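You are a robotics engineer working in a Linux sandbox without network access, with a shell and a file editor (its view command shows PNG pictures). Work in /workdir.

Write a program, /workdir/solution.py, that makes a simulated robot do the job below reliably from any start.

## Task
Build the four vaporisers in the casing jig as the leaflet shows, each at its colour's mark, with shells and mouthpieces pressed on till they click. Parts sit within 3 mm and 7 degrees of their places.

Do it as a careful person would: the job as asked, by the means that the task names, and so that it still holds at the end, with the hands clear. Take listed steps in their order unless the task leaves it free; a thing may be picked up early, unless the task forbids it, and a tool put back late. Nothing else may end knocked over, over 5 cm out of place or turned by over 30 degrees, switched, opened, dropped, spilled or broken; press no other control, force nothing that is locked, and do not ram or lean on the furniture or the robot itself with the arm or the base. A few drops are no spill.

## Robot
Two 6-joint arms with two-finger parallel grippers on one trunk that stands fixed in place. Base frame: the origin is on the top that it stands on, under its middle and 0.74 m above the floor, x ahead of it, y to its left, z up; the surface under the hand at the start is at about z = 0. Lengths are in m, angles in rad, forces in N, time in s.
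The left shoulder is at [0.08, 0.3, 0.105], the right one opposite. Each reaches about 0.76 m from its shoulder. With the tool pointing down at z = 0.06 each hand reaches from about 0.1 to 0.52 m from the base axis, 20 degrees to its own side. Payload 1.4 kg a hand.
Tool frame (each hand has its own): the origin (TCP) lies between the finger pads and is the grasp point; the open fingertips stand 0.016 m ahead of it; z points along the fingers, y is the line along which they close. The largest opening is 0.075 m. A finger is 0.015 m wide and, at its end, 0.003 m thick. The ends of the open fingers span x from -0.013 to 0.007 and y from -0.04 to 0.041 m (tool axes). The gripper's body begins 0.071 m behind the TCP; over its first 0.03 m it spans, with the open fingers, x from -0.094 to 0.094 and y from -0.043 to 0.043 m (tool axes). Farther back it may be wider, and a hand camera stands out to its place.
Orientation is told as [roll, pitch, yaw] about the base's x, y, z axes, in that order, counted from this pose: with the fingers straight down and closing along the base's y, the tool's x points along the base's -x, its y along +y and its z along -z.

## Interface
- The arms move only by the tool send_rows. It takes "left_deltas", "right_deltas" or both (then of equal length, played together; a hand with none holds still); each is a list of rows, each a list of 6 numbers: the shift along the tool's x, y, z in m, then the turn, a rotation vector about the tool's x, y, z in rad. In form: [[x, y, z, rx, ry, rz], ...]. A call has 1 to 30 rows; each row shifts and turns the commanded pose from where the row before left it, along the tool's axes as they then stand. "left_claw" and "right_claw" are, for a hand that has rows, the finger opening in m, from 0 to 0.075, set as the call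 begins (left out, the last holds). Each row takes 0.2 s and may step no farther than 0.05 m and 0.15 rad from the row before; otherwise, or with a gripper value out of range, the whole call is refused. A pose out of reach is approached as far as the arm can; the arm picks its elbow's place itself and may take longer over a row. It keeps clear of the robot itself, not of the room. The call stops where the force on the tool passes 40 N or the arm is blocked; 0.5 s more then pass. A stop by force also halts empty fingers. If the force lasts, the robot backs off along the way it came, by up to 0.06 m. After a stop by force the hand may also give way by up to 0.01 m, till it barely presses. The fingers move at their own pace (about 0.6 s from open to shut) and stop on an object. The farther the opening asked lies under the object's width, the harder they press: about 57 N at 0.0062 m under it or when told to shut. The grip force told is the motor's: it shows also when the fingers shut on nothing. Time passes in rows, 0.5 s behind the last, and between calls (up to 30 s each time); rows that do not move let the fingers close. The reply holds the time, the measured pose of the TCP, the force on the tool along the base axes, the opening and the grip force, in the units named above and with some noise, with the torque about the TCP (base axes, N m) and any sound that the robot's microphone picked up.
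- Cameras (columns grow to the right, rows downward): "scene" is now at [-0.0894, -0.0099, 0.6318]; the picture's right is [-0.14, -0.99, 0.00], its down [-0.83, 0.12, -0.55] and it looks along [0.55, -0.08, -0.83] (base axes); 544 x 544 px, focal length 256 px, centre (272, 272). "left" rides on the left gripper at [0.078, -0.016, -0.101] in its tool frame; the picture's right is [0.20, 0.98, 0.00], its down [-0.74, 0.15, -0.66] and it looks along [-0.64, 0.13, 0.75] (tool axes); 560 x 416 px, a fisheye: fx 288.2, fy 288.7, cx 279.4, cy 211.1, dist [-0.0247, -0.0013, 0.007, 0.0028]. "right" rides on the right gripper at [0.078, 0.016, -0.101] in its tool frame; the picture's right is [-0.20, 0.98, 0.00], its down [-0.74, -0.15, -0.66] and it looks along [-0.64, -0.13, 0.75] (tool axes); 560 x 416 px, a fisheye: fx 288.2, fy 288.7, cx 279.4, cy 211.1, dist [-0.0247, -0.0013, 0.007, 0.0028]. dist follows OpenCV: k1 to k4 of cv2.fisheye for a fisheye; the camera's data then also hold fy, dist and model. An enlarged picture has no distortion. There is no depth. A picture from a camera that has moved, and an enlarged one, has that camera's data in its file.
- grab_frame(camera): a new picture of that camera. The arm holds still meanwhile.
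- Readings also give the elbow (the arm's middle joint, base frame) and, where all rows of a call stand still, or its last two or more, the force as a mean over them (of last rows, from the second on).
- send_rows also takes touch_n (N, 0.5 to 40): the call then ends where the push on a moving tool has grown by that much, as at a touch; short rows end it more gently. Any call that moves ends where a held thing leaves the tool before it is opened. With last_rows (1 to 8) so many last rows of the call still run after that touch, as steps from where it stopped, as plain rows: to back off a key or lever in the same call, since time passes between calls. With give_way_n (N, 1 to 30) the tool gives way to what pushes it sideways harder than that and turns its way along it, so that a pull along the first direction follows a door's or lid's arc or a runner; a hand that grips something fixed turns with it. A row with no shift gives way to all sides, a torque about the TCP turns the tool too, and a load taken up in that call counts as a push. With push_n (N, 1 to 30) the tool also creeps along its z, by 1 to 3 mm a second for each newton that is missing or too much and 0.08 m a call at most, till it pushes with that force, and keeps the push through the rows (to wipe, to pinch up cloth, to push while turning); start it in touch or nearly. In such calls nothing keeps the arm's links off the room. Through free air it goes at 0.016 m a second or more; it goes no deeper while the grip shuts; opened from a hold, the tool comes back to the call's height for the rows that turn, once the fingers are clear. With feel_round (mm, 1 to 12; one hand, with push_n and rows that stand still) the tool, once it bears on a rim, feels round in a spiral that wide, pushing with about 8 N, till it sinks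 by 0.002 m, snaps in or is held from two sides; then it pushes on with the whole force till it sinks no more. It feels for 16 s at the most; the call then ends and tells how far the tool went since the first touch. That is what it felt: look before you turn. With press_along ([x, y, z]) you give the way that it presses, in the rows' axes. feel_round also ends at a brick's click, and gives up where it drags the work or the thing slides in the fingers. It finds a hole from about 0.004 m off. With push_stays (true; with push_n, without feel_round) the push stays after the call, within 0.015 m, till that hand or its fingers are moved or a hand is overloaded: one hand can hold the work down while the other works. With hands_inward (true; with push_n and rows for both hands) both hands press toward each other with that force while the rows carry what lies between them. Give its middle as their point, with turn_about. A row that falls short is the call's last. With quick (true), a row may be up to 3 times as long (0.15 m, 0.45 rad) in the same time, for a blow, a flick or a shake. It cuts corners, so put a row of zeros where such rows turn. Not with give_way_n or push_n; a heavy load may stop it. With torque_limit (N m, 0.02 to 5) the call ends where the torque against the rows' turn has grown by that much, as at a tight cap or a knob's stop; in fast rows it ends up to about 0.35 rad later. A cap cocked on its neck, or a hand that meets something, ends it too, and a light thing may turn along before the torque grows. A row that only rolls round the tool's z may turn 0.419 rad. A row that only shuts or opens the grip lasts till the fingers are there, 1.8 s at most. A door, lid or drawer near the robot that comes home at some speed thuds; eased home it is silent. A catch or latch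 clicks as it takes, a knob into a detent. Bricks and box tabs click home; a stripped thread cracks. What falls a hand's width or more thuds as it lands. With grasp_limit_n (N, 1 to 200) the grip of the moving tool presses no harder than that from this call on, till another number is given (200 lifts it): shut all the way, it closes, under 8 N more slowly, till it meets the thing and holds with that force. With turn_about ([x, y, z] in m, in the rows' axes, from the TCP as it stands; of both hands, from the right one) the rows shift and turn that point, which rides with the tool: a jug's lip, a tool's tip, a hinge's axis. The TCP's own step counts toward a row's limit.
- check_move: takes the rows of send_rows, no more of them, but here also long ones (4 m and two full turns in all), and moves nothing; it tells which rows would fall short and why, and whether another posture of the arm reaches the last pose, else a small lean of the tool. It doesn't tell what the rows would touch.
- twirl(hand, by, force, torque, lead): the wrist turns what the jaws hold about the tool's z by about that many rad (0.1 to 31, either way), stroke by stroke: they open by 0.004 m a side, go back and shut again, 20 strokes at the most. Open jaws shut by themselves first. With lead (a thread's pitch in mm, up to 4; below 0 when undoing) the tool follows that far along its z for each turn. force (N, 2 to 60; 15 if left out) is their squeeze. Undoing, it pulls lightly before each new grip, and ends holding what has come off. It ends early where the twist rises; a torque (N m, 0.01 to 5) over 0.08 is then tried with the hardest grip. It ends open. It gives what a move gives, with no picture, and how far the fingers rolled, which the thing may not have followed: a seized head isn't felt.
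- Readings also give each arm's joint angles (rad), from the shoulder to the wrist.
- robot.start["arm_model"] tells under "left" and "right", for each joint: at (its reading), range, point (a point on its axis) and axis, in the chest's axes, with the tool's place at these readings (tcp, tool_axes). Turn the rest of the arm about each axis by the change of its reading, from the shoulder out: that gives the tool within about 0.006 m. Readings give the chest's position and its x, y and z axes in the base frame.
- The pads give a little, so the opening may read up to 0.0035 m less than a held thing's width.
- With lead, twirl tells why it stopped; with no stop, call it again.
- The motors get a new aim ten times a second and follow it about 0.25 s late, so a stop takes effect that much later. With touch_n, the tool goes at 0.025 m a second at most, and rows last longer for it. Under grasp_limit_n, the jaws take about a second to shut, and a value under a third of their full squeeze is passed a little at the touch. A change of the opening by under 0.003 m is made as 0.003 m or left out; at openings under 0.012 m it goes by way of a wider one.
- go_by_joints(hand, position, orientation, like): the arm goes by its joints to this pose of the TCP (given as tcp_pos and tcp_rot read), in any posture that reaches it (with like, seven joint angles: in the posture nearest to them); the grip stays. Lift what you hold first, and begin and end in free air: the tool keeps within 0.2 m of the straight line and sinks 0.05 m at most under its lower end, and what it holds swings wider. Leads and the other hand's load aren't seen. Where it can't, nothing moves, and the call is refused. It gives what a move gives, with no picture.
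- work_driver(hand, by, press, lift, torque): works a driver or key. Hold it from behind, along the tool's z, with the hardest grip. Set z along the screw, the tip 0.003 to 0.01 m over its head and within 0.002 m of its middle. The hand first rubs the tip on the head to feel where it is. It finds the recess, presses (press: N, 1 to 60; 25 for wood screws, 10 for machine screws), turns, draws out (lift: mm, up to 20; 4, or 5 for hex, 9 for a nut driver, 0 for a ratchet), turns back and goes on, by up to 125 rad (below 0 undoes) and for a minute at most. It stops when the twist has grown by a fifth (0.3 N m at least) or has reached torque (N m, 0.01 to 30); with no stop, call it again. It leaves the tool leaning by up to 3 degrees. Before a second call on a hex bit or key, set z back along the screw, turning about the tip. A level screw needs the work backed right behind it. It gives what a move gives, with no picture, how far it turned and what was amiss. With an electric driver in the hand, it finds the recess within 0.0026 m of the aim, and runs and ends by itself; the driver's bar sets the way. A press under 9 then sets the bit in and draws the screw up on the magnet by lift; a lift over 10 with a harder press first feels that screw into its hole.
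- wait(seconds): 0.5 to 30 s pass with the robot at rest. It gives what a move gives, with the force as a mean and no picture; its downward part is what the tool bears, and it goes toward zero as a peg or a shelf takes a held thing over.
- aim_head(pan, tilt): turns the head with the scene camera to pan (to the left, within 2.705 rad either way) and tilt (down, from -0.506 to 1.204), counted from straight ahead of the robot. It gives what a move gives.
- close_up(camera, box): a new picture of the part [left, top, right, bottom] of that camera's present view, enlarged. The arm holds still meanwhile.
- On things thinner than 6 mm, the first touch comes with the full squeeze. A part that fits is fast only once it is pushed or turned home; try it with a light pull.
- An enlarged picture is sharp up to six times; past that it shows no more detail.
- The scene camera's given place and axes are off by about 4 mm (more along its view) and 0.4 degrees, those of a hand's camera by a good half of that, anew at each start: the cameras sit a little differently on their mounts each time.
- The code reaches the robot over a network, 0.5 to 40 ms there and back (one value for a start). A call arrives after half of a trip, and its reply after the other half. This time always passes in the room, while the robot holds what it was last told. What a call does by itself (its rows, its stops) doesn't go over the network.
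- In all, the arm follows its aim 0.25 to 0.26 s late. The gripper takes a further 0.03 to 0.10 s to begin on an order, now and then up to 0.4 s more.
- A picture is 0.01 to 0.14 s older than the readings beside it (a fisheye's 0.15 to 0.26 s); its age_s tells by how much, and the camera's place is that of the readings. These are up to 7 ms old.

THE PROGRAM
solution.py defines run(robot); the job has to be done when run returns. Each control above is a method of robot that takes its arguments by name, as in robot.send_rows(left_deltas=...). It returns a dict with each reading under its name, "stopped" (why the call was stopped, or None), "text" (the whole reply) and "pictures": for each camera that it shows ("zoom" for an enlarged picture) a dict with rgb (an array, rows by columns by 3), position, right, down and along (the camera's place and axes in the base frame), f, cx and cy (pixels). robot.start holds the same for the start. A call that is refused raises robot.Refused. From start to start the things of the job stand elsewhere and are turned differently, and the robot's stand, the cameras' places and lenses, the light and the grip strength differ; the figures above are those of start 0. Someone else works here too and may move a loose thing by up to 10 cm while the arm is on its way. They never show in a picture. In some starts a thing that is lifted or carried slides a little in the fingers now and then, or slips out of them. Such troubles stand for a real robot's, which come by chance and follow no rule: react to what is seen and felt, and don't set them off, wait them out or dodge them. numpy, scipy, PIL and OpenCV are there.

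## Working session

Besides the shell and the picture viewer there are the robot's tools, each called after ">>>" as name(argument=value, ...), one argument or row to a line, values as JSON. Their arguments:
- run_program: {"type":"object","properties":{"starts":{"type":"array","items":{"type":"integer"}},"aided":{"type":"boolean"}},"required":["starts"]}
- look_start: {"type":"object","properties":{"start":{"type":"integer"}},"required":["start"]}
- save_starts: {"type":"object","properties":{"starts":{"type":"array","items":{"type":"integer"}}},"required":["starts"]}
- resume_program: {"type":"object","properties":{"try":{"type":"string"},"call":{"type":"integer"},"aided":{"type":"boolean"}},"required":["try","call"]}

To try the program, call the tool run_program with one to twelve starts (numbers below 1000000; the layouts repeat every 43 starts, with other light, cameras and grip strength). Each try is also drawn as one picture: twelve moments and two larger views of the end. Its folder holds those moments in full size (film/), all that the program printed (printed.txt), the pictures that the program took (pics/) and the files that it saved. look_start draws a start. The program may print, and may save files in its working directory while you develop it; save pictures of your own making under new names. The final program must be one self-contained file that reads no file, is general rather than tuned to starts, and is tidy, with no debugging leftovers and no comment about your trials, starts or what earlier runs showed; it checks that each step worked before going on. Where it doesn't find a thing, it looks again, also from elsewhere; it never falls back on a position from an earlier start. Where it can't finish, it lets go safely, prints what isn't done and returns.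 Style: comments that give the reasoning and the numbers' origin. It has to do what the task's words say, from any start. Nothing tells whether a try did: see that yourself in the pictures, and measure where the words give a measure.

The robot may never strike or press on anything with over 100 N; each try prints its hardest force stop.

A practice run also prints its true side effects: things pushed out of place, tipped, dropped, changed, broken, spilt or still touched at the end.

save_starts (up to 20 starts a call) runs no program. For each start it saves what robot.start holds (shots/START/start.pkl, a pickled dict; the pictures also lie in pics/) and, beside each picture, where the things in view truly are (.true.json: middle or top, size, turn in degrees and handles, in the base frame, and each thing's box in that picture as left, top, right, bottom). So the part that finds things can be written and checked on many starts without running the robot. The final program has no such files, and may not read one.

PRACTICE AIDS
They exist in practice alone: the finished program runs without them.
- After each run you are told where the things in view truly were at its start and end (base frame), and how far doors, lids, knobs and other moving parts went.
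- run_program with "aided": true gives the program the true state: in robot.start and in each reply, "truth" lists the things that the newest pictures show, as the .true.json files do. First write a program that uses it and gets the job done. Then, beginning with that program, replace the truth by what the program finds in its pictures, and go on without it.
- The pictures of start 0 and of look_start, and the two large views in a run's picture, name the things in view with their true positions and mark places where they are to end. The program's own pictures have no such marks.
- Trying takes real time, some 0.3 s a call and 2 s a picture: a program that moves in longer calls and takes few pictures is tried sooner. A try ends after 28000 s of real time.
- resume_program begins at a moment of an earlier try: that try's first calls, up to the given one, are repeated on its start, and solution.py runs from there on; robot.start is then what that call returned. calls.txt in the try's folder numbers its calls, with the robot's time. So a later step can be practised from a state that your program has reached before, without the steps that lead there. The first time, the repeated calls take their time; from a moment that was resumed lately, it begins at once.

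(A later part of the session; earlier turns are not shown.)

>>> run_program(
  starts=[215,216,217,219,220,222,231,236,237,239,242,248],
)

```text
start 215: the program ran to its end; ended at 1211 s after 971 calls; force stops 0; side effects: none; picture: runs/038_start215/film.png
truly, at the start (base frame, m): red end cap middle [0.228, 0.257, 0.009], turned -19.0 degrees; padded core middle [0.332, 0.035, 0.028], turned -4.0 degrees; top seal middle [0.137, 0.041, 0.007], turned 33.0 degrees; yellow end cap middle [0.429, 0.241, 0.009], turned -80.0 degrees; padded core middle [0.496, -0.335, 0.04], turned 162.0 degrees; top seal middle [0.155, -0.162, 0.007], turned -119.0 degrees; blue end cap middle [0.142, -0.107, 0.009], turned -76.0 degrees; top seal middle [0.435, -0.059, 0.007], turned 117.0 degrees; purple end cap middle [0.085, -0.011, 0.009], turned 29.0 degrees; padded core middle [0.072, -0.095, 0.04], turned -180.0 degrees; top seal middle [0.153, -0.255, 0.007], turned 76.0 degrees; red shell middle [0.366, 0.114, 0.012], turned -145.0 degrees; red mouthpiece middle [0.375, -0.23, 0.01], turned 26.0 degrees; yellow shell middle [0.195, 0.197, 0.037], turned -115.0 degrees; yellow mouthpiece middle [0.33, -0.293, 0.01], turned -97.0 degrees; blue shell middle [0.195, 0.12, 0.012], turned -9.0 degrees
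truly, at the end (base frame, m): red end cap middle [0.253, 0.033, 0.015], turned -90.0 degrees; padded core middle [0.254, -0.152, 0.049], turned -90.0 degrees; top seal middle [0.253, -0.029, 0.087], turned 90.0 degrees; padded core middle [0.253, 0.034, 0.049], turned -90.0 degrees; top seal middle [0.253, -0.091, 0.087], turned -91.0 degrees; blue end cap middle [0.253, -0.091, 0.015], turned -90.0 degrees; top seal middle [0.253, 0.033, 0.087], turned 88.0 degrees; purple end cap middle [0.253, -0.153, 0.015], turned 90.0 degrees; padded core middle [0.253, -0.029, 0.049], turned -90.0 degrees; top seal middle [0.254, -0.152, 0.087], turned 89.0 degrees; red shell middle [0.253, 0.033, 0.053], turned 90.0 degrees; red mouthpiece middle [0.253, 0.033, 0.1], turned 90.0 degrees; yellow shell middle [0.253, -0.029, 0.053], turned -90.0 degrees; yellow mouthpiece middle [0.253, -0.029, 0.1], turned 90.0 degrees; blue shell middle [0.253, -0.091, 0.053], turned 89.0 degrees; blue mouthpiece middle [0.253, -0.091, 0.1], turned -92.0 degrees
All four vaporisers are built.

start 216: the program ran to its end; ended at 1456 s after 1120 calls; force stops 0; side effects: none; picture: runs/038_start216/film.png
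truly, at the start (base frame, m): red end cap middle [0.127, 0.029, 0.009], turned 62.0 degrees; padded core middle [0.384, 0.042, 0.028], turned -2.0 degrees; top seal middle [0.195, -0.313, 0.007], turned 148.0 degrees; yellow end cap middle [0.156, 0.184, 0.009], turned 72.0 degrees; padded core middle [0.399, 0.148, 0.04], turned -153.0 degrees; top seal middle [0.186, -0.061, 0.007], turned 150.0 degrees; blue end cap middle [0.157, 0.293, 0.009], turned -152.0 degrees; padded core middle [0.191, -0.017, 0.04], turned 10.0 degrees; top seal middle [0.173, -0.214, 0.007], turned -124.0 degrees; purple end cap middle [0.454, 0.17, 0.009], turned 128.0 degrees; padded core middle [0.456, -0.188, 0.04], turned -118.0 degrees; top seal middle [0.127, -0.069, 0.007], turned -155.0 degrees; red shell middle [0.476, -0.039, 0.012], turned 4.0 degrees; red mouthpiece middle [0.473, -0.131, 0.01], turned 96.0 degrees; yellow shell middle [0.393, 0.275, 0.012], turned -42.0 degrees; yellow mouthpiece middle [0.405, -0.362, 0.01], turned -108.0 degrees
truly, at the end (base frame, m): red end cap middle [0.303, 0.083, 0.015], turned 89.0 degrees; padded core middle [0.303, -0.104, 0.049], turned -88.0 degrees; top seal middle [0.303, -0.114, 0.097], turned -94.0 degrees; yellow end cap middle [0.303, 0.021, 0.015], turned 91.0 degrees; padded core middle [0.302, -0.04, 0.049], turned -90.0 degrees; top seal middle [0.303, 0.083, 0.087], turned 89.0 degrees; blue end cap middle [0.303, -0.041, 0.015], turned 90.0 degrees; padded core middle [0.303, 0.083, 0.049], turned -91.0 degrees; top seal middle [0.303, -0.041, 0.087], turned -93.0 degrees; purple end cap middle [0.303, -0.103, 0.015], turned 91.0 degrees; padded core middle [0.303, 0.022, 0.049], turned -89.0 degrees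; top seal middle [0.303, 0.021, 0.087], turned -89.0 degrees; red shell middle [0.303, 0.083, 0.053], turned -91.0 degrees; red mouthpiece middle [0.303, 0.083, 0.1], turned -91.0 degrees; yellow shell middle [0.303, 0.021, 0.053], turned 91.0 degrees; yellow mouthpiece middle [0.303, 0.021, 0.1], turned -88.0 degrees
Looking again: no core that is still needed can be gripped.
Looking again: the top seal was dropped on purpose.
Looking again: the top seal was dropped on purpose.
Looking again: no top seal that is still needed can be found.
Looking again: no top seal that is still needed can be found.
Looking again: no top seal that is still needed can be found.
Not done: purple from its top seal on.

start 217: the program ran to its end; ended at 1455 s after 1145 calls; force stops 0; side effects: none; picture: runs/038_start217/film.png
truly, at the start (base frame, m): red end cap middle [0.435, 0.343, 0.009], turned -72.0 degrees; padded core middle [0.222, 0.175, 0.04], turned -59.0 degrees; top seal middle [0.357, 0.058, 0.007], turned 40.0 degrees; yellow end cap middle [0.174, 0.008, 0.009], turned -172.0 degrees; padded core middle [0.368, -0.003, 0.04], turned -170.0 degrees; top seal middle [0.401, -0.339, 0.007], turned 2.0 degrees; blue end cap middle [0.354, 0.126, 0.009], turned 145.0 degrees; padded core middle [0.435, 0.224, 0.04], turned -36.0 degrees; top seal middle [0.112, -0.008, 0.007], turned -121.0 degrees; purple end cap middle [0.206, 0.089, 0.009], turned 119.0 degrees; padded core middle [0.263, 0.085, 0.046], turned 105.0 degrees; top seal middle [0.15, -0.272, 0.007], turned -105.0 degrees; red shell middle [0.476, 0.147, 0.037], turned -116.0 degrees; red mouthpiece middle [0.413, -0.15, 0.01], turned 117.0 degrees; yellow shell middle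 [0.185, 0.252, 0.012], turned -143.0 degrees; yellow mouthpiece middle [0.322, -0.195, 0.01], turned -74.0 degrees
truly, at the end (base frame, m): padded core middle [0.303, 0.133, 0.049], turned -90.0 degrees; top seal middle [0.303, 0.133, 0.087], turned -90.0 degrees; yellow end cap middle [0.303, 0.071, 0.015], turned -90.0 degrees; padded core middle [0.303, 0.008, 0.049], turned -90.0 degrees; top seal middle [0.303, 0.008, 0.087], turned 88.0 degrees; blue end cap middle [0.303, 0.009, 0.015], turned 90.0 degrees; padded core middle [0.303, 0.071, 0.049], turned -89.0 degrees; top seal middle [0.303, 0.071, 0.087], turned -89.0 degrees; purple end cap middle [0.303, -0.053, 0.015], turned 90.0 degrees; padded core middle [0.303, -0.054, 0.049], turned -90.0 degrees; red shell middle [0.303, 0.133, 0.053], turned -90.0 degrees; red mouthpiece middle [0.303, 0.133, 0.1], turned 90.0 degrees; yellow shell middle [0.303, 0.071, 0.053], turned 91.0 degrees; yellow mouthpiece middle [0.303, 0.071, 0.1], turned -89.0 degrees; blue shell middle [0.303, 0.009, 0.053], turned -90.0 degrees; blue mouthpiece middle [0.303, 0.009, 0.1], turned -90.0 degrees
Looking again: the red shell does not go home.
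Looking again: the blue shell slipped out of the left hand.
Looking again: the top seal slipped out of the right hand.
All four vaporisers are built.

start 219: the program ran to its end; ended at 1552 s after 1164 calls; force stops 0; side effects: none; picture: runs/038_start219/film.png
truly, at the start (base frame, m): red end cap middle [0.144, -0.04, 0.009], turned 178.0 degrees; padded core middle [0.477, 0.023, 0.04], turned -37.0 degrees; top seal middle [0.321, -0.357, 0.007], turned -53.0 degrees; yellow end cap middle [0.16, -0.132, 0.009], turned 17.0 degrees; padded core middle [0.125, 0.008, 0.04], turned -31.0 degrees; top seal middle [0.525, -0.291, 0.007], turned 86.0 degrees; blue end cap middle [0.205, 0.002, 0.009], turned -55.0 degrees; padded core middle [0.278, -0.191, 0.04], turned -155.0 degrees; top seal middle [0.483, -0.085, 0.007], turned -55.0 degrees; purple end cap middle [0.192, 0.361, 0.009], turned 137.0 degrees; padded core middle [0.471, -0.208, 0.04], turned -46.0 degrees; top seal middle [0.296, -0.236, 0.007], turned 176.0 degrees; red shell middle [0.475, 0.101, 0.012], turned -93.0 degrees; red mouthpiece middle [0.384, -0.179, 0.01], turned 82.0 degrees; yellow shell middle [0.266, 0.211, 0.012], turned -80.0 degrees; yellow mouthpiece middle [0.477, -0.328, 0.01], turned 71.0 degrees
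truly, at the end (base frame, m): red end cap middle [0.303, 0.083, 0.015], turned 91.0 degrees; top seal middle [0.304, 0.083, 0.087], turned 91.0 degrees; yellow end cap middle [0.303, 0.021, 0.015], turned 90.0 degrees; padded core middle [0.303, 0.083, 0.049], turned -89.0 degrees; top seal middle [0.303, -0.041, 0.087], turned 89.0 degrees; blue end cap middle [0.303, -0.041, 0.015], turned -90.0 degrees; padded core middle [0.303, -0.041, 0.049], turned -90.0 degrees; top seal middle [0.303, -0.103, 0.087], turned -90.0 degrees; purple end cap middle [0.303, -0.103, 0.015], turned 90.0 degrees; padded core middle [0.303, -0.103, 0.049], turned -90.0 degrees; red shell middle [0.303, 0.083, 0.053], turned -89.0 degrees; red mouthpiece middle [0.303, 0.083, 0.1], turned -88.0 degrees; yellow shell middle [0.303, 0.021, 0.053], turned -89.0 degrees; yellow mouthpiece middle [0.303, 0.021, 0.1], turned -88.0 degrees; blue shell middle [0.303, -0.041, 0.053], turned -91.0 degrees; blue mouthpiece middle [0.303, -0.041, 0.1], turned -90.0 degrees
Looking again: the purple end cap is not where it was seen.
Looking again: the purple mouthpiece slipped out of the right hand.
Looking again: the purple mouthpiece slipped out of the right hand.
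All four vaporisers are built.

start 220: the program ran to its end; ended at 1451 s after 1173 calls; force stops 0; side effects: none; picture: runs/038_start220/film.png
truly, at the start (base frame, m): red end cap middle [0.087, 0.09, 0.009], turned 35.0 degrees; padded core middle [0.269, -0.09, 0.046], turned 172.0 degrees; top seal middle [0.364, -0.206, 0.007], turned 87.0 degrees; yellow end cap middle [0.47, 0.121, 0.009], turned 6.0 degrees; padded core middle [0.409, 0.0, 0.04], turned 135.0 degrees; top seal middle [0.111, -0.414, 0.007], turned 158.0 degrees; blue end cap middle [0.114, -0.089, 0.009], turned 120.0 degrees; padded core middle [0.158, -0.222, 0.009], turned 94.0 degrees; top seal middle [0.299, -0.545, 0.007], turned -32.0 degrees; purple end cap middle [0.201, -0.11, 0.009], turned -99.0 degrees; padded core middle [0.37, -0.278, 0.04], turned 91.0 degrees; top seal middle [0.205, -0.396, 0.007], turned -8.0 degrees; red shell middle [0.475, -0.088, 0.012], turned 39.0 degrees; red mouthpiece middle [0.477, -0.396, 0.01], turned -54.0 degrees; yellow shell middle [0.32, 0.026, 0.012], turned -17.0 degrees; yellow mouthpiece middle [0.399, -0.567, 0.01], turned 113.0 degrees
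truly, at the end (base frame, m): red end cap middle [0.303, -0.117, 0.015], turned -90.0 degrees; padded core middle [0.303, -0.117, 0.049], turned -90.0 degrees; top seal middle [0.303, -0.242, 0.087], turned 89.0 degrees; top seal middle [0.303, -0.302, 0.087], turned 88.0 degrees; blue end cap middle [0.303, -0.241, 0.015], turned 89.0 degrees; padded core middle [0.303, -0.303, 0.049], turned -92.0 degrees; top seal middle [0.303, -0.118, 0.087], turned 90.0 degrees; purple end cap middle [0.303, -0.303, 0.015], turned -91.0 degrees; padded core middle [0.303, -0.179, 0.049], turned -92.0 degrees; red shell middle [0.303, -0.117, 0.053], turned 90.0 degrees; red mouthpiece middle [0.303, -0.117, 0.1], turned -90.0 degrees; yellow shell middle [0.303, -0.179, 0.053], turned -92.0 degrees; yellow mouthpiece middle [0.303, -0.179, 0.1], turned -92.0 degrees; blue shell middle [0.303, -0.241, 0.053], turned -91.0 degrees; blue mouthpiece middle [0.303, -0.241, 0.1], turned 89.0 degrees; purple shell middle [0.303, -0.303, 0.053], turned 89.0 degrees
Looking again: no end cap that is still needed can be found.
Looking again: the core slipped out of the right hand.
Looking again: the red shell slipped out of the right hand.
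Looking again: the red mouthpiece does not go home.
All four vaporisers are built.

start 222: the program ran to its end; ended at 1529 s after 1196 calls; force stops 0; side effects: none; picture: runs/038_start222/film.png
truly, at the start (base frame, m): red end cap middle [0.209, 0.17, 0.009], turned -178.0 degrees; padded core middle [0.196, 0.115, 0.04], turned -57.0 degrees; top seal middle [0.116, -0.16, 0.007], turned 177.0 degrees; yellow end cap middle [0.288, 0.408, 0.009], turned 44.0 degrees; padded core middle [0.214, 0.076, 0.009], turned 89.0 degrees; top seal middle [0.419, -0.077, 0.007], turned -116.0 degrees; blue end cap middle [0.167, 0.293, 0.009], turned 78.0 degrees; padded core middle [0.17, -0.088, 0.04], turned -169.0 degrees; top seal middle [0.196, -0.148, 0.007], turned 83.0 degrees; purple end cap middle [0.186, -0.016, 0.009], turned 45.0 degrees; padded core middle [0.182, 0.043, 0.04], turned 3.0 degrees; top seal middle [0.433, -0.136, 0.007], turned 173.0 degrees; red shell middle [0.423, 0.267, 0.012], turned -84.0 degrees; red mouthpiece middle [0.467, -0.086, 0.01], turned -62.0 degrees; yellow shell middle [0.373, 0.371, 0.012], turned -178.0 degrees; yellow mouthpiece middle [0.425, -0.203, 0.015], turned -85.0 degrees
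truly, at the end (base frame, m): red end cap middle [0.303, 0.183, 0.015], turned 90.0 degrees; padded core middle [0.303, 0.122, 0.049], turned -90.0 degrees; yellow end cap middle [0.303, 0.121, 0.015], turned 90.0 degrees; padded core middle [0.304, -0.004, 0.049], turned -91.0 degrees; top seal middle [0.303, 0.059, 0.087], turned -92.0 degrees; blue end cap middle [0.303, 0.059, 0.015], turned -90.0 degrees; purple end cap middle [0.303, -0.003, 0.015], turned 89.0 degrees; padded core middle [0.303, 0.183, 0.049], turned -90.0 degrees; top seal middle [0.303, 0.121, 0.087], turned -90.0 degrees; red shell middle [0.303, 0.183, 0.053], turned -90.0 degrees; red mouthpiece middle [0.303, 0.183, 0.1], turned -89.0 degrees; yellow shell middle [0.303, 0.121, 0.053], turned -90.0 degrees; yellow mouthpiece middle [0.303, 0.121, 0.1], turned -89.0 degrees; blue shell middle [0.303, 0.059, 0.053], turned 89.0 degrees; blue mouthpiece middle [0.303, 0.059, 0.1], turned -90.0 degrees; purple shell middle [0.303, -0.003, 0.053], turned -91.0 degrees
Looking again: the top seal was dropped on purpose.
Looking again: no top seal that is still needed can be found.
Looking again: the top seal was dropped on purpose.
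All four vaporisers are built.

start 231: the program ran to its end; ended at 1470 s after 1107 calls; force stops 0; side effects: none; picture: runs/038_start231/film.png
truly, at the start (base frame, m): red end cap middle [0.259, 0.191, 0.009], turned -86.0 degrees; padded core middle [0.49, -0.106, 0.04], turned -111.0 degrees; top seal middle [0.264, -0.344, 0.007], turned 119.0 degrees; yellow end cap middle [0.319, 0.201, 0.009], turned 170.0 degrees; padded core middle [0.235, -0.215, 0.04], turned 51.0 degrees; top seal middle [0.219, 0.062, 0.007], turned -51.0 degrees; blue end cap middle [0.157, 0.055, 0.009], turned -131.0 degrees; padded core middle [0.352, -0.017, 0.04], turned 114.0 degrees; top seal middle [0.358, 0.038, 0.007], turned 26.0 degrees; purple end cap middle [0.233, 0.262, 0.009], turned 177.0 degrees; padded core middle [0.309, -0.242, 0.04], turned 106.0 degrees; top seal middle [0.309, -0.188, 0.007], turned 60.0 degrees; red shell middle [0.409, 0.147, 0.012], turned -124.0 degrees; red mouthpiece middle [0.448, -0.213, 0.01], turned -163.0 degrees; yellow shell middle [0.311, 0.292, 0.012], turned 73.0 degrees; yellow mouthpiece middle [0.46, -0.283, 0.01], turned 148.0 degrees
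truly, at the end (base frame, m): red end cap middle [0.303, 0.083, 0.015], turned -90.0 degrees; padded core middle [0.303, 0.083, 0.049], turned -91.0 degrees; yellow end cap middle [0.303, 0.021, 0.015], turned 90.0 degrees; padded core middle [0.303, -0.103, 0.049], turned -91.0 degrees; top seal middle [0.304, 0.021, 0.087], turned -89.0 degrees; blue end cap middle [0.303, -0.041, 0.015], turned -90.0 degrees; padded core middle [0.303, -0.042, 0.049], turned -90.0 degrees; top seal middle [0.303, 0.083, 0.087], turned -89.0 degrees; purple end cap middle [0.303, -0.103, 0.015], turned 89.0 degrees; padded core middle [0.304, 0.021, 0.049], turned -90.0 degrees; top seal middle [0.303, -0.103, 0.087], turned 90.0 degrees; red shell middle [0.303, 0.083, 0.053], turned 90.0 degrees; red mouthpiece middle [0.303, 0.083, 0.1], turned -90.0 degrees; yellow shell middle [0.303, 0.021, 0.053], turned -89.0 degrees; yellow mouthpiece middle [0.303, 0.021, 0.1], turned -88.0 degrees; blue shell middle [0.303, -0.041, 0.053], turned -91.0 degrees
Looking again: the purple mouthpiece slipped out of the right hand.
Looking again: the purple mouthpiece slipped out of the right hand.
Looking again: the purple mouthpiece slipped out of the right hand.
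All four vaporisers are built.

start 236: the program ran to its end; ended at 1491 s after 1149 calls; force stops 0; side effects: none; picture: runs/038_start236/film.png
truly, at the start (base frame, m): red end cap middle [0.129, 0.089, 0.009], turned -101.0 degrees; padded core middle [0.154, 0.008, 0.04], turned 63.0 degrees; top seal middle [0.156, -0.115, 0.007], turned -47.0 degrees; yellow end cap middle [0.189, 0.138, 0.009], turned -54.0 degrees; padded core middle [0.524, 0.193, 0.04], turned 5.0 degrees; top seal middle [0.241, -0.323, 0.007], turned -131.0 degrees; blue end cap middle [0.247, 0.311, 0.009], turned 69.0 degrees; padded core middle [0.359, 0.049, 0.04], turned 7.0 degrees; top seal middle [0.479, 0.006, 0.007], turned -129.0 degrees; purple end cap middle [0.22, -0.084, 0.009], turned -90.0 degrees; padded core middle [0.118, -0.2, 0.04], turned 29.0 degrees; top seal middle [0.436, -0.292, 0.007], turned -123.0 degrees; red shell middle [0.451, 0.16, 0.012], turned 92.0 degrees; red mouthpiece middle [0.385, -0.178, 0.01], turned -7.0 degrees; yellow shell middle [0.357, 0.259, 0.012], turned 177.0 degrees; yellow mouthpiece middle [0.396, -0.24, 0.01], turned -26.0 degrees
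truly, at the end (base frame, m): red end cap middle [0.303, 0.083, 0.015], turned -89.0 degrees; padded core middle [0.303, -0.042, 0.049], turned -89.0 degrees; top seal middle [0.303, 0.083, 0.087], turned -88.0 degrees; yellow end cap middle [0.303, 0.021, 0.015], turned -89.0 degrees; padded core middle [0.303, 0.021, 0.049], turned -89.0 degrees; blue end cap middle [0.303, -0.041, 0.015], turned -89.0 degrees; padded core middle [0.303, 0.084, 0.049], turned -89.0 degrees; top seal middle [0.303, -0.104, 0.087], turned -85.0 degrees; purple end cap middle [0.303, -0.103, 0.015], turned -88.0 degrees; top seal middle [0.303, 0.022, 0.087], turned -89.0 degrees; red shell middle [0.303, 0.083, 0.053], turned 91.0 degrees; red mouthpiece middle [0.303, 0.083, 0.1], turned 92.0 degrees; yellow shell middle [0.303, 0.021, 0.053], turned 91.0 degrees; yellow mouthpiece middle [0.303, 0.021, 0.1], turned -90.0 degrees; blue shell middle [0.303, -0.041, 0.053], turned -89.0 degrees; blue mouthpiece middle [0.303, -0.041, 0.1], turned -89.0 degrees
Looking again: the blue end cap is not where it was seen.
Looking again: the red mouthpiece slipped out of the right hand.
All four vaporisers are built.

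start 237: the program ran to its end; ended at 1187 s after 968 calls; force stops 0; side effects: none; picture: runs/038_start237/film.png
truly, at the start (base frame, m): red end cap middle [0.141, 0.086, 0.009], turned -50.0 degrees; padded core middle [0.29, -0.101, 0.04], turned 7.0 degrees; top seal middle [0.436, -0.138, 0.007], turned 114.0 degrees; yellow end cap middle [0.25, 0.237, 0.009], turned -71.0 degrees; padded core middle [0.038, -0.153, 0.04], turned -114.0 degrees; top seal middle [0.426, -0.086, 0.007], turned -73.0 degrees; blue end cap middle [0.062, 0.126, 0.009], turned 114.0 degrees; padded core middle [0.369, -0.126, 0.04], turned -86.0 degrees; top seal middle [0.192, -0.15, 0.007], turned 165.0 degrees; purple end cap middle [0.454, 0.305, 0.009], turned 11.0 degrees; padded core middle [0.325, 0.076, 0.04], turned 38.0 degrees; top seal middle [0.127, -0.198, 0.007], turned 22.0 degrees; red shell middle [0.392, 0.188, 0.012], turned -92.0 degrees; red mouthpiece middle [0.448, -0.216, 0.01], turned 92.0 degrees; yellow shell middle [0.31, 0.323, 0.037], turned -91.0 degrees; yellow mouthpiece middle [0.376, -0.196, 0.01], turned 78.0 degrees
truly, at the end (base frame, m): red end cap middle [0.253, 0.133, 0.015], turned -90.0 degrees; padded core middle [0.253, 0.071, 0.049], turned -89.0 degrees; top seal middle [0.254, 0.01, 0.087], turned 90.0 degrees; yellow end cap middle [0.253, 0.071, 0.015], turned 90.0 degrees; top seal middle [0.253, 0.071, 0.087], turned -90.0 degrees; blue end cap middle [0.253, 0.009, 0.015], turned 90.0 degrees; padded core middle [0.253, 0.01, 0.049], turned -90.0 degrees; top seal middle [0.253, 0.134, 0.087], turned 92.0 degrees; padded core middle [0.253, 0.133, 0.049], turned -89.0 degrees; red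 shell middle [0.253, 0.133, 0.053], turned -89.0 degrees; red mouthpiece middle [0.253, 0.133, 0.1], turned 91.0 degrees; yellow shell middle [0.253, 0.071, 0.053], turned 90.0 degrees; yellow mouthpiece middle [0.253, 0.071, 0.1], turned 90.0 degrees; blue shell middle [0.253, 0.009, 0.053], turned -90.0 degrees; blue mouthpiece middle [0.253, 0.009, 0.1], turned -90.0 degrees; purple shell middle [0.253, -0.053, 0.053], turned 92.0 degrees
Looking again: the blue end cap is not where it was seen.
Looking again: the fingers did not get hold of the core.
All four vaporisers are built.

start 239: the program ran to its end; ended at 1317 s after 1139 calls; force stops 1, the hardest at 40 N; side effects: none; picture: runs/038_start239/film.png
truly, at the start (base frame, m): red end cap middle [0.162, -0.112, 0.009], turned 158.0 degrees; padded core middle [0.204, -0.32, 0.04], turned -133.0 degrees; top seal middle [0.024, -0.649, 0.007], turned -102.0 degrees; yellow end cap middle [0.165, -0.46, 0.009], turned 129.0 degrees; padded core middle [0.195, -0.625, 0.04], turned 117.0 degrees; top seal middle [0.088, -0.44, 0.007], turned 75.0 degrees; blue end cap middle [0.34, -0.2, 0.009], turned 110.0 degrees; padded core middle [0.484, -0.544, 0.04], turned 22.0 degrees; top seal middle [0.185, -0.377, 0.007], turned 168.0 degrees; purple end cap middle [0.193, -0.173, 0.009], turned -105.0 degrees; padded core middle [0.298, -0.692, 0.04], turned -137.0 degrees; top seal middle [0.305, -0.611, 0.007], turned -80.0 degrees; red shell middle [0.468, -0.212, 0.012], turned -67.0 degrees; red mouthpiece middle [0.472, -0.64, 0.01], turned -161.0 degrees; yellow shell middle [0.289, -0.234, 0.037], turned -84.0 degrees; yellow mouthpiece middle [0.466, -0.755, 0.01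], turned 129.0 degrees
truly, at the end (base frame, m): padded core middle [0.304, -0.502, 0.049], turned -90.0 degrees; top seal middle [0.303, -0.316, 0.087], turned -90.0 degrees; yellow end cap middle [0.303, -0.379, 0.015], turned 91.0 degrees; padded core middle [0.303, -0.316, 0.049], turned -90.0 degrees; top seal middle [0.303, -0.502, 0.087], turned 88.0 degrees; blue end cap middle [0.303, -0.441, 0.015], turned -91.0 degrees; padded core middle [0.303, -0.379, 0.049], turned -90.0 degrees; top seal middle [0.303, -0.441, 0.087], turned -91.0 degrees; purple end cap middle [0.303, -0.503, 0.015], turned 90.0 degrees; padded core middle [0.303, -0.441, 0.049], turned -91.0 degrees; top seal middle [0.303, -0.379, 0.087], turned -90.0 degrees; red shell middle [0.303, -0.317, 0.053], turned 90.0 degrees; red mouthpiece middle [0.303, -0.317, 0.1], turned 89.0 degrees; yellow shell middle [0.303, -0.379, 0.053], turned -90.0 degrees; yellow mouthpiece middle [0.303, -0.379, 0.1], turned -91.0 degrees; blue shell middle [0.303, -0.441, 0.053], turned -91.0 degrees
Looking again: the top seal was dropped on purpose.
Looking again: the top seal does not go home.
Looking again: the top seal was dropped on purpose.
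Looking again: no mouthpiece that is still needed can be gripped.
Looking again: no mouthpiece that is still needed can be gripped.
Looking again: no mouthpiece that is still needed can be gripped.
All four vaporisers are built.

start 242: the program ran to its end; ended at 1325 s after 1028 calls; force stops 0; side effects: none; picture: runs/038_start242/film.png
truly, at the start (base frame, m): red end cap middle [0.292, -0.036, 0.009], turned 123.0 degrees; padded core middle [0.475, -0.325, 0.04], turned 4.0 degrees; top seal middle [0.151, -0.179, 0.007], turned -172.0 degrees; yellow end cap middle [0.417, 0.029, 0.009], turned 13.0 degrees; padded core middle [0.373, -0.382, 0.04], turned 105.0 degrees; top seal middle [0.153, -0.45, 0.007], turned 141.0 degrees; blue end cap middle [0.202, -0.055, 0.009], turned 147.0 degrees; padded core middle [0.229, -0.246, 0.04], turned 108.0 degrees; top seal middle [0.359, -0.195, 0.007], turned 4.0 degrees; purple end cap middle [0.098, -0.017, 0.009], turned -73.0 degrees; padded core middle [0.359, -0.444, 0.04], turned -170.0 degrees; top seal middle [0.152, -0.291, 0.007], turned -15.0 degrees; red shell middle [0.494, 0.044, 0.012], turned 148.0 degrees; red mouthpiece middle [0.453, -0.409, 0.015], turned -89.0 degrees; yellow shell middle [0.283, 0.055, 0.012], turned 147.0 degrees; yellow mouthpiece middle [0.421, -0.582, 0.01], turned -69.0 degrees
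truly, at the end (base frame, m): red end cap middle [0.303, -0.117, 0.015], turned 89.0 degrees; padded core middle [0.303, -0.241, 0.049], turned -90.0 degrees; top seal middle [0.303, -0.179, 0.087], turned -90.0 degrees; yellow end cap middle [0.303, -0.179, 0.015], turned 89.0 degrees; padded core middle [0.304, -0.118, 0.049], turned -90.0 degrees; top seal middle [0.304, -0.118, 0.087], turned -92.0 degrees; blue end cap middle [0.303, -0.241, 0.015], turned -90.0 degrees; padded core middle [0.303, -0.18, 0.049], turned -91.0 degrees; top seal middle [0.303, -0.241, 0.087], turned 89.0 degrees; padded core middle [0.303, -0.303, 0.049], turned -92.0 degrees; top seal middle [0.303, -0.303, 0.087], turned 88.0 degrees; red shell middle [0.303, -0.117, 0.053], turned -90.0 degrees; red mouthpiece middle [0.303, -0.117, 0.1], turned 89.0 degrees; yellow shell middle [0.303, -0.179, 0.053], turned -91.0 degrees; yellow mouthpiece middle [0.303, -0.179, 0.1], turned 88.0 degrees; blue shell middle [0.303, -0.241, 0.053], turned 89.0 degrees
Looking again: the top seal is not where it was seen.
All four vaporisers are built.

start 248: the program ran to its end; ended at 1388 s after 1071 calls; force stops 0; side effects: none; picture: runs/038_start248/film.png
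truly, at the start (base frame, m): red end cap middle [0.351, 0.091, 0.009], turned 102.0 degrees; padded core middle [0.486, -0.061, 0.009], turned -119.0 degrees; top seal middle [0.364, -0.344, 0.007], turned 124.0 degrees; yellow end cap middle [0.244, 0.153, 0.009], turned -153.0 degrees; padded core middle [0.123, 0.003, 0.04], turned 85.0 degrees; top seal middle [0.288, -0.248, 0.007], turned -33.0 degrees; blue end cap middle [0.529, 0.274, 0.009], turned -142.0 degrees; padded core middle [0.163, -0.087, 0.04], turned -89.0 degrees; top seal middle [0.286, -0.344, 0.007], turned -78.0 degrees; purple end cap middle [0.212, 0.002, 0.009], turned -175.0 degrees; padded core middle [0.216, -0.163, 0.04], turned 137.0 degrees; top seal middle [0.462, -0.198, 0.007], turned -65.0 degrees; red shell middle [0.476, 0.081, 0.012], turned 172.0 degrees; red mouthpiece middle [0.408, -0.185, 0.01], turned -15.0 degrees; yellow shell middle [0.3, 0.268, 0.012], turned -86.0 degrees; yellow mouthpiece middle [0.429, -0.297, 0.015], turned -77.0 degrees
truly, at the end (base frame, m): red end cap middle [0.303, 0.083, 0.015], turned 90.0 degrees; padded core middle [0.303, -0.103, 0.049], turned -91.0 degrees; top seal middle [0.303, 0.021, 0.087], turned -91.0 degrees; yellow end cap middle [0.303, 0.021, 0.015], turned 90.0 degrees; padded core middle [0.303, 0.022, 0.049], turned -90.0 degrees; top seal middle [0.303, 0.083, 0.087], turned 90.0 degrees; blue end cap middle [0.303, -0.041, 0.015], turned 91.0 degrees; padded core middle [0.303, 0.084, 0.049], turned -90.0 degrees; purple end cap middle [0.303, -0.103, 0.015], turned -91.0 degrees; padded core middle [0.304, -0.041, 0.049], turned -89.0 degrees; top seal middle [0.303, -0.103, 0.087], turned -91.0 degrees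; red shell middle [0.303, 0.083, 0.053], turned 90.0 degrees; red mouthpiece middle [0.303, 0.083, 0.1], turned -90.0 degrees; yellow shell middle [0.303, 0.021, 0.053], turned -90.0 degrees; yellow mouthpiece middle [0.303, 0.021, 0.1], turned 89.0 degrees; blue shell middle [0.303, -0.041, 0.053], turned -89.0 degrees
Looking again: the purple end cap slipped out of the right hand.
Looking again: the core slipped out of the right hand.
Looking again: the blue shell slipped out of the left hand.
Looking again: the top seal slipped out of the right hand.
All four vaporisers are built.
```

```bash
cd /workdir; grep -nE "FORCED" runs/038_start{216,222,239}/dev.txt; awk '/FORCED DROP/{n++} n>=2' runs/038_start216/dev.txt | grep -vE "rack|leaflet|lid|jig " | cut -c1-160 | head -70
```

```text
runs/038_start216/dev.txt:703: 888 1578 FORCED DROP [ 0.3  -0.04  0.11]
runs/038_start216/dev.txt:722: 912 1614 FORCED DROP [ 0.3  -0.11  0.12]
runs/038_start222/dev.txt:704: 876 1569 FORCED DROP [0.32 0.17 0.11]
runs/038_start222/dev.txt:908:1185 2128 FORCED DROP [0.29 0.01 0.12]
runs/038_start239/dev.txt:589: 706 1261 FORCED DROP [ 0.3  -0.32  0.11]
runs/038_start239/dev.txt:763: 930 1705 FORCED DROP [ 0.3  -0.44  0.11]
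 912 1614 FORCED DROP [ 0.3  -0.11  0.12]
 912 1614 TROUBLE the top seal was dropped on purpose
 921 1631    #129 built sup 0.97 n 371 sup 0.00 n 142
 921 1631    built (2.7 -2.1 -0.9)mm (-0.1 0.3 -0.8)deg mark 0.00 []
 921 1632    #130 on its way sup 0.00 n 156
 921 1632    at (0.3 1.4 6.3)mm (13.5 6.6 5.5)deg
 921 1632    #131 built sup 0.97 n 371 sup 0.88 n 298
 921 1632    built (0.8 0.3 -1.1)mm (-0.6 0.2 1.4)deg mark 0.00 []
 924 1637    #132 built sup 0.94 n 338 sup 0.00 n 135
 924 1637    built (0.1 -1.6 -1.5)mm (-0.4 0.1 1.1)deg mark 0.00 []
 924 1639    #133 on its way sup 0.00 n 182
 924 1639    at (0.4 -0.3 6.1)mm (3.4 -4.5 -3.0)deg
 924 1639    #134 built sup 0.94 n 338 sup 0.90 n 298
 924 1639    built (0.8 0.1 -1.1)mm (-0.4 0.5 1.9)deg mark 0.00 []
 924 1639    #135 scene; missing ['top seal']
 928 1648    #136 scene; missing ['top seal']
 936 1656    #137 scene; missing ['top seal']
 939 1662    #138 scene; missing ['top seal']
 947 1672    #139 scene; missing ['top seal']
 956 1681    #140 scene; missing ['top seal']
 966 1695    #141 scene; missing ['top seal']
 974 1707    #142 scene; missing ['top seal']
 979 1713    #143 scene; missing ['top seal']
 987 1721    #144 scene; missing ['top seal']
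 993 1729    #145 scene; missing ['top seal']
 993 1729    CK 774 stock 330 MB
 993 1729 TROUBLE no top seal that is still needed can be found
1003 1750    #146 built sup 0.97 n 301 sup 0.00 n 152
1003 1750    built (1.9 -2.0 -0.6)mm (0.0 0.1 1.2)deg mark 0.00 []
1003 1754    #147 on its way sup 0.00 n 176
1003 1754    at (-0.1 0.2 5.5)mm (7.3 3.1 2.4)deg
1003 1754    #148 built sup 0.97 n 301 sup 0.88 n 294
1003 1754    built (0.8 0.2 -1.4)mm (-0.5 0.2 1.4)deg mark 0.00 []
1012 1764    #149 built sup 0.97 n 302 sup 0.00 n 179
1012 1764    built (1.0 -0.7 1.3)mm (-0.4 -0.0 3.8)deg mark 0.00 []
1012 1769    #150 on its way sup 0.00 n 182
1012 1769    at (-0.3 -0.1 10.6)mm (-0.1 8.7 1.7)deg
1012 1769    #151 built sup 0.97 n 302 sup 0.85 n 255
1012 1769    built (0.0 0.3 -1.0)mm (0.5 0.7 1.4)deg mark 0.00 []
1012 1771    #152 scene; missing ['top seal']
1018 1778    #153 scene; missing ['top seal']
1022 1790    #154 scene; missing ['top seal']
1029 1804    #155 scene; missing ['top seal']
1035 1812    #156 scene; missing ['top seal']
1038 1819    #157 scene; missing ['top seal']
1041 1824    #158 scene; missing ['top seal']
1050 1836    #159 scene; missing ['top seal']
1054 1843    #160 scene; missing ['top seal']
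1059 1848    #161 scene; missing ['top seal']
1061 1853    #162 scene; missing ['top seal']
1061 1853    CK 824 stock 330 MB
1061 1853 TROUBLE no top seal that is still needed can be found
1072 1874    #163 built sup 1.00 n 197 sup 0.00 n 171
1072 1874    built (2.1 0.5 3.4)mm (0.2 -0.1 4.0)deg mark 0.00 []
1072 1879    #164 on its way sup 0.00 n 188
1072 1879    at (-2.0 -0.2 8.3)mm (0.6 -4.1 1.2)deg
1072 1879    #165 built sup 1.00 n 197 sup 0.87 n 246
1072 1879    built (1.1 -0.2 -1.1)mm (-0.0 0.2 1.2)deg mark 0.00 []
1076 1887    #166 built sup 0.98 n 342 sup 0.00 n 150
1076 1887    built (1.5 -2.1 -0.2)mm (0.3 0.1 1.2)deg mark 0.00 []
1076 1894    #167 on its way sup 0.00 n 154
1076 1894    at (-0.1 -0.0 5.5)mm (2.3 4.0 0.1)deg
1076 1894    #168 built sup 0.98 n 342 sup 0.89 n 298
1076 1894    built (0.9 0.1 -1.3)mm (-0.5 0.3 1.6)deg mark 0.00 []
1076 1897    #169 scene; missing ['top seal']
1085 1907    #170 scene; missing ['top seal']
1089 1914    #171 scene; missing ['top seal']
1093 1919    #172 scene; missing ['top seal']
1098 1925    #173 scene; missing ['top seal']
1102 1931    #174 scene; missing ['top seal']
```

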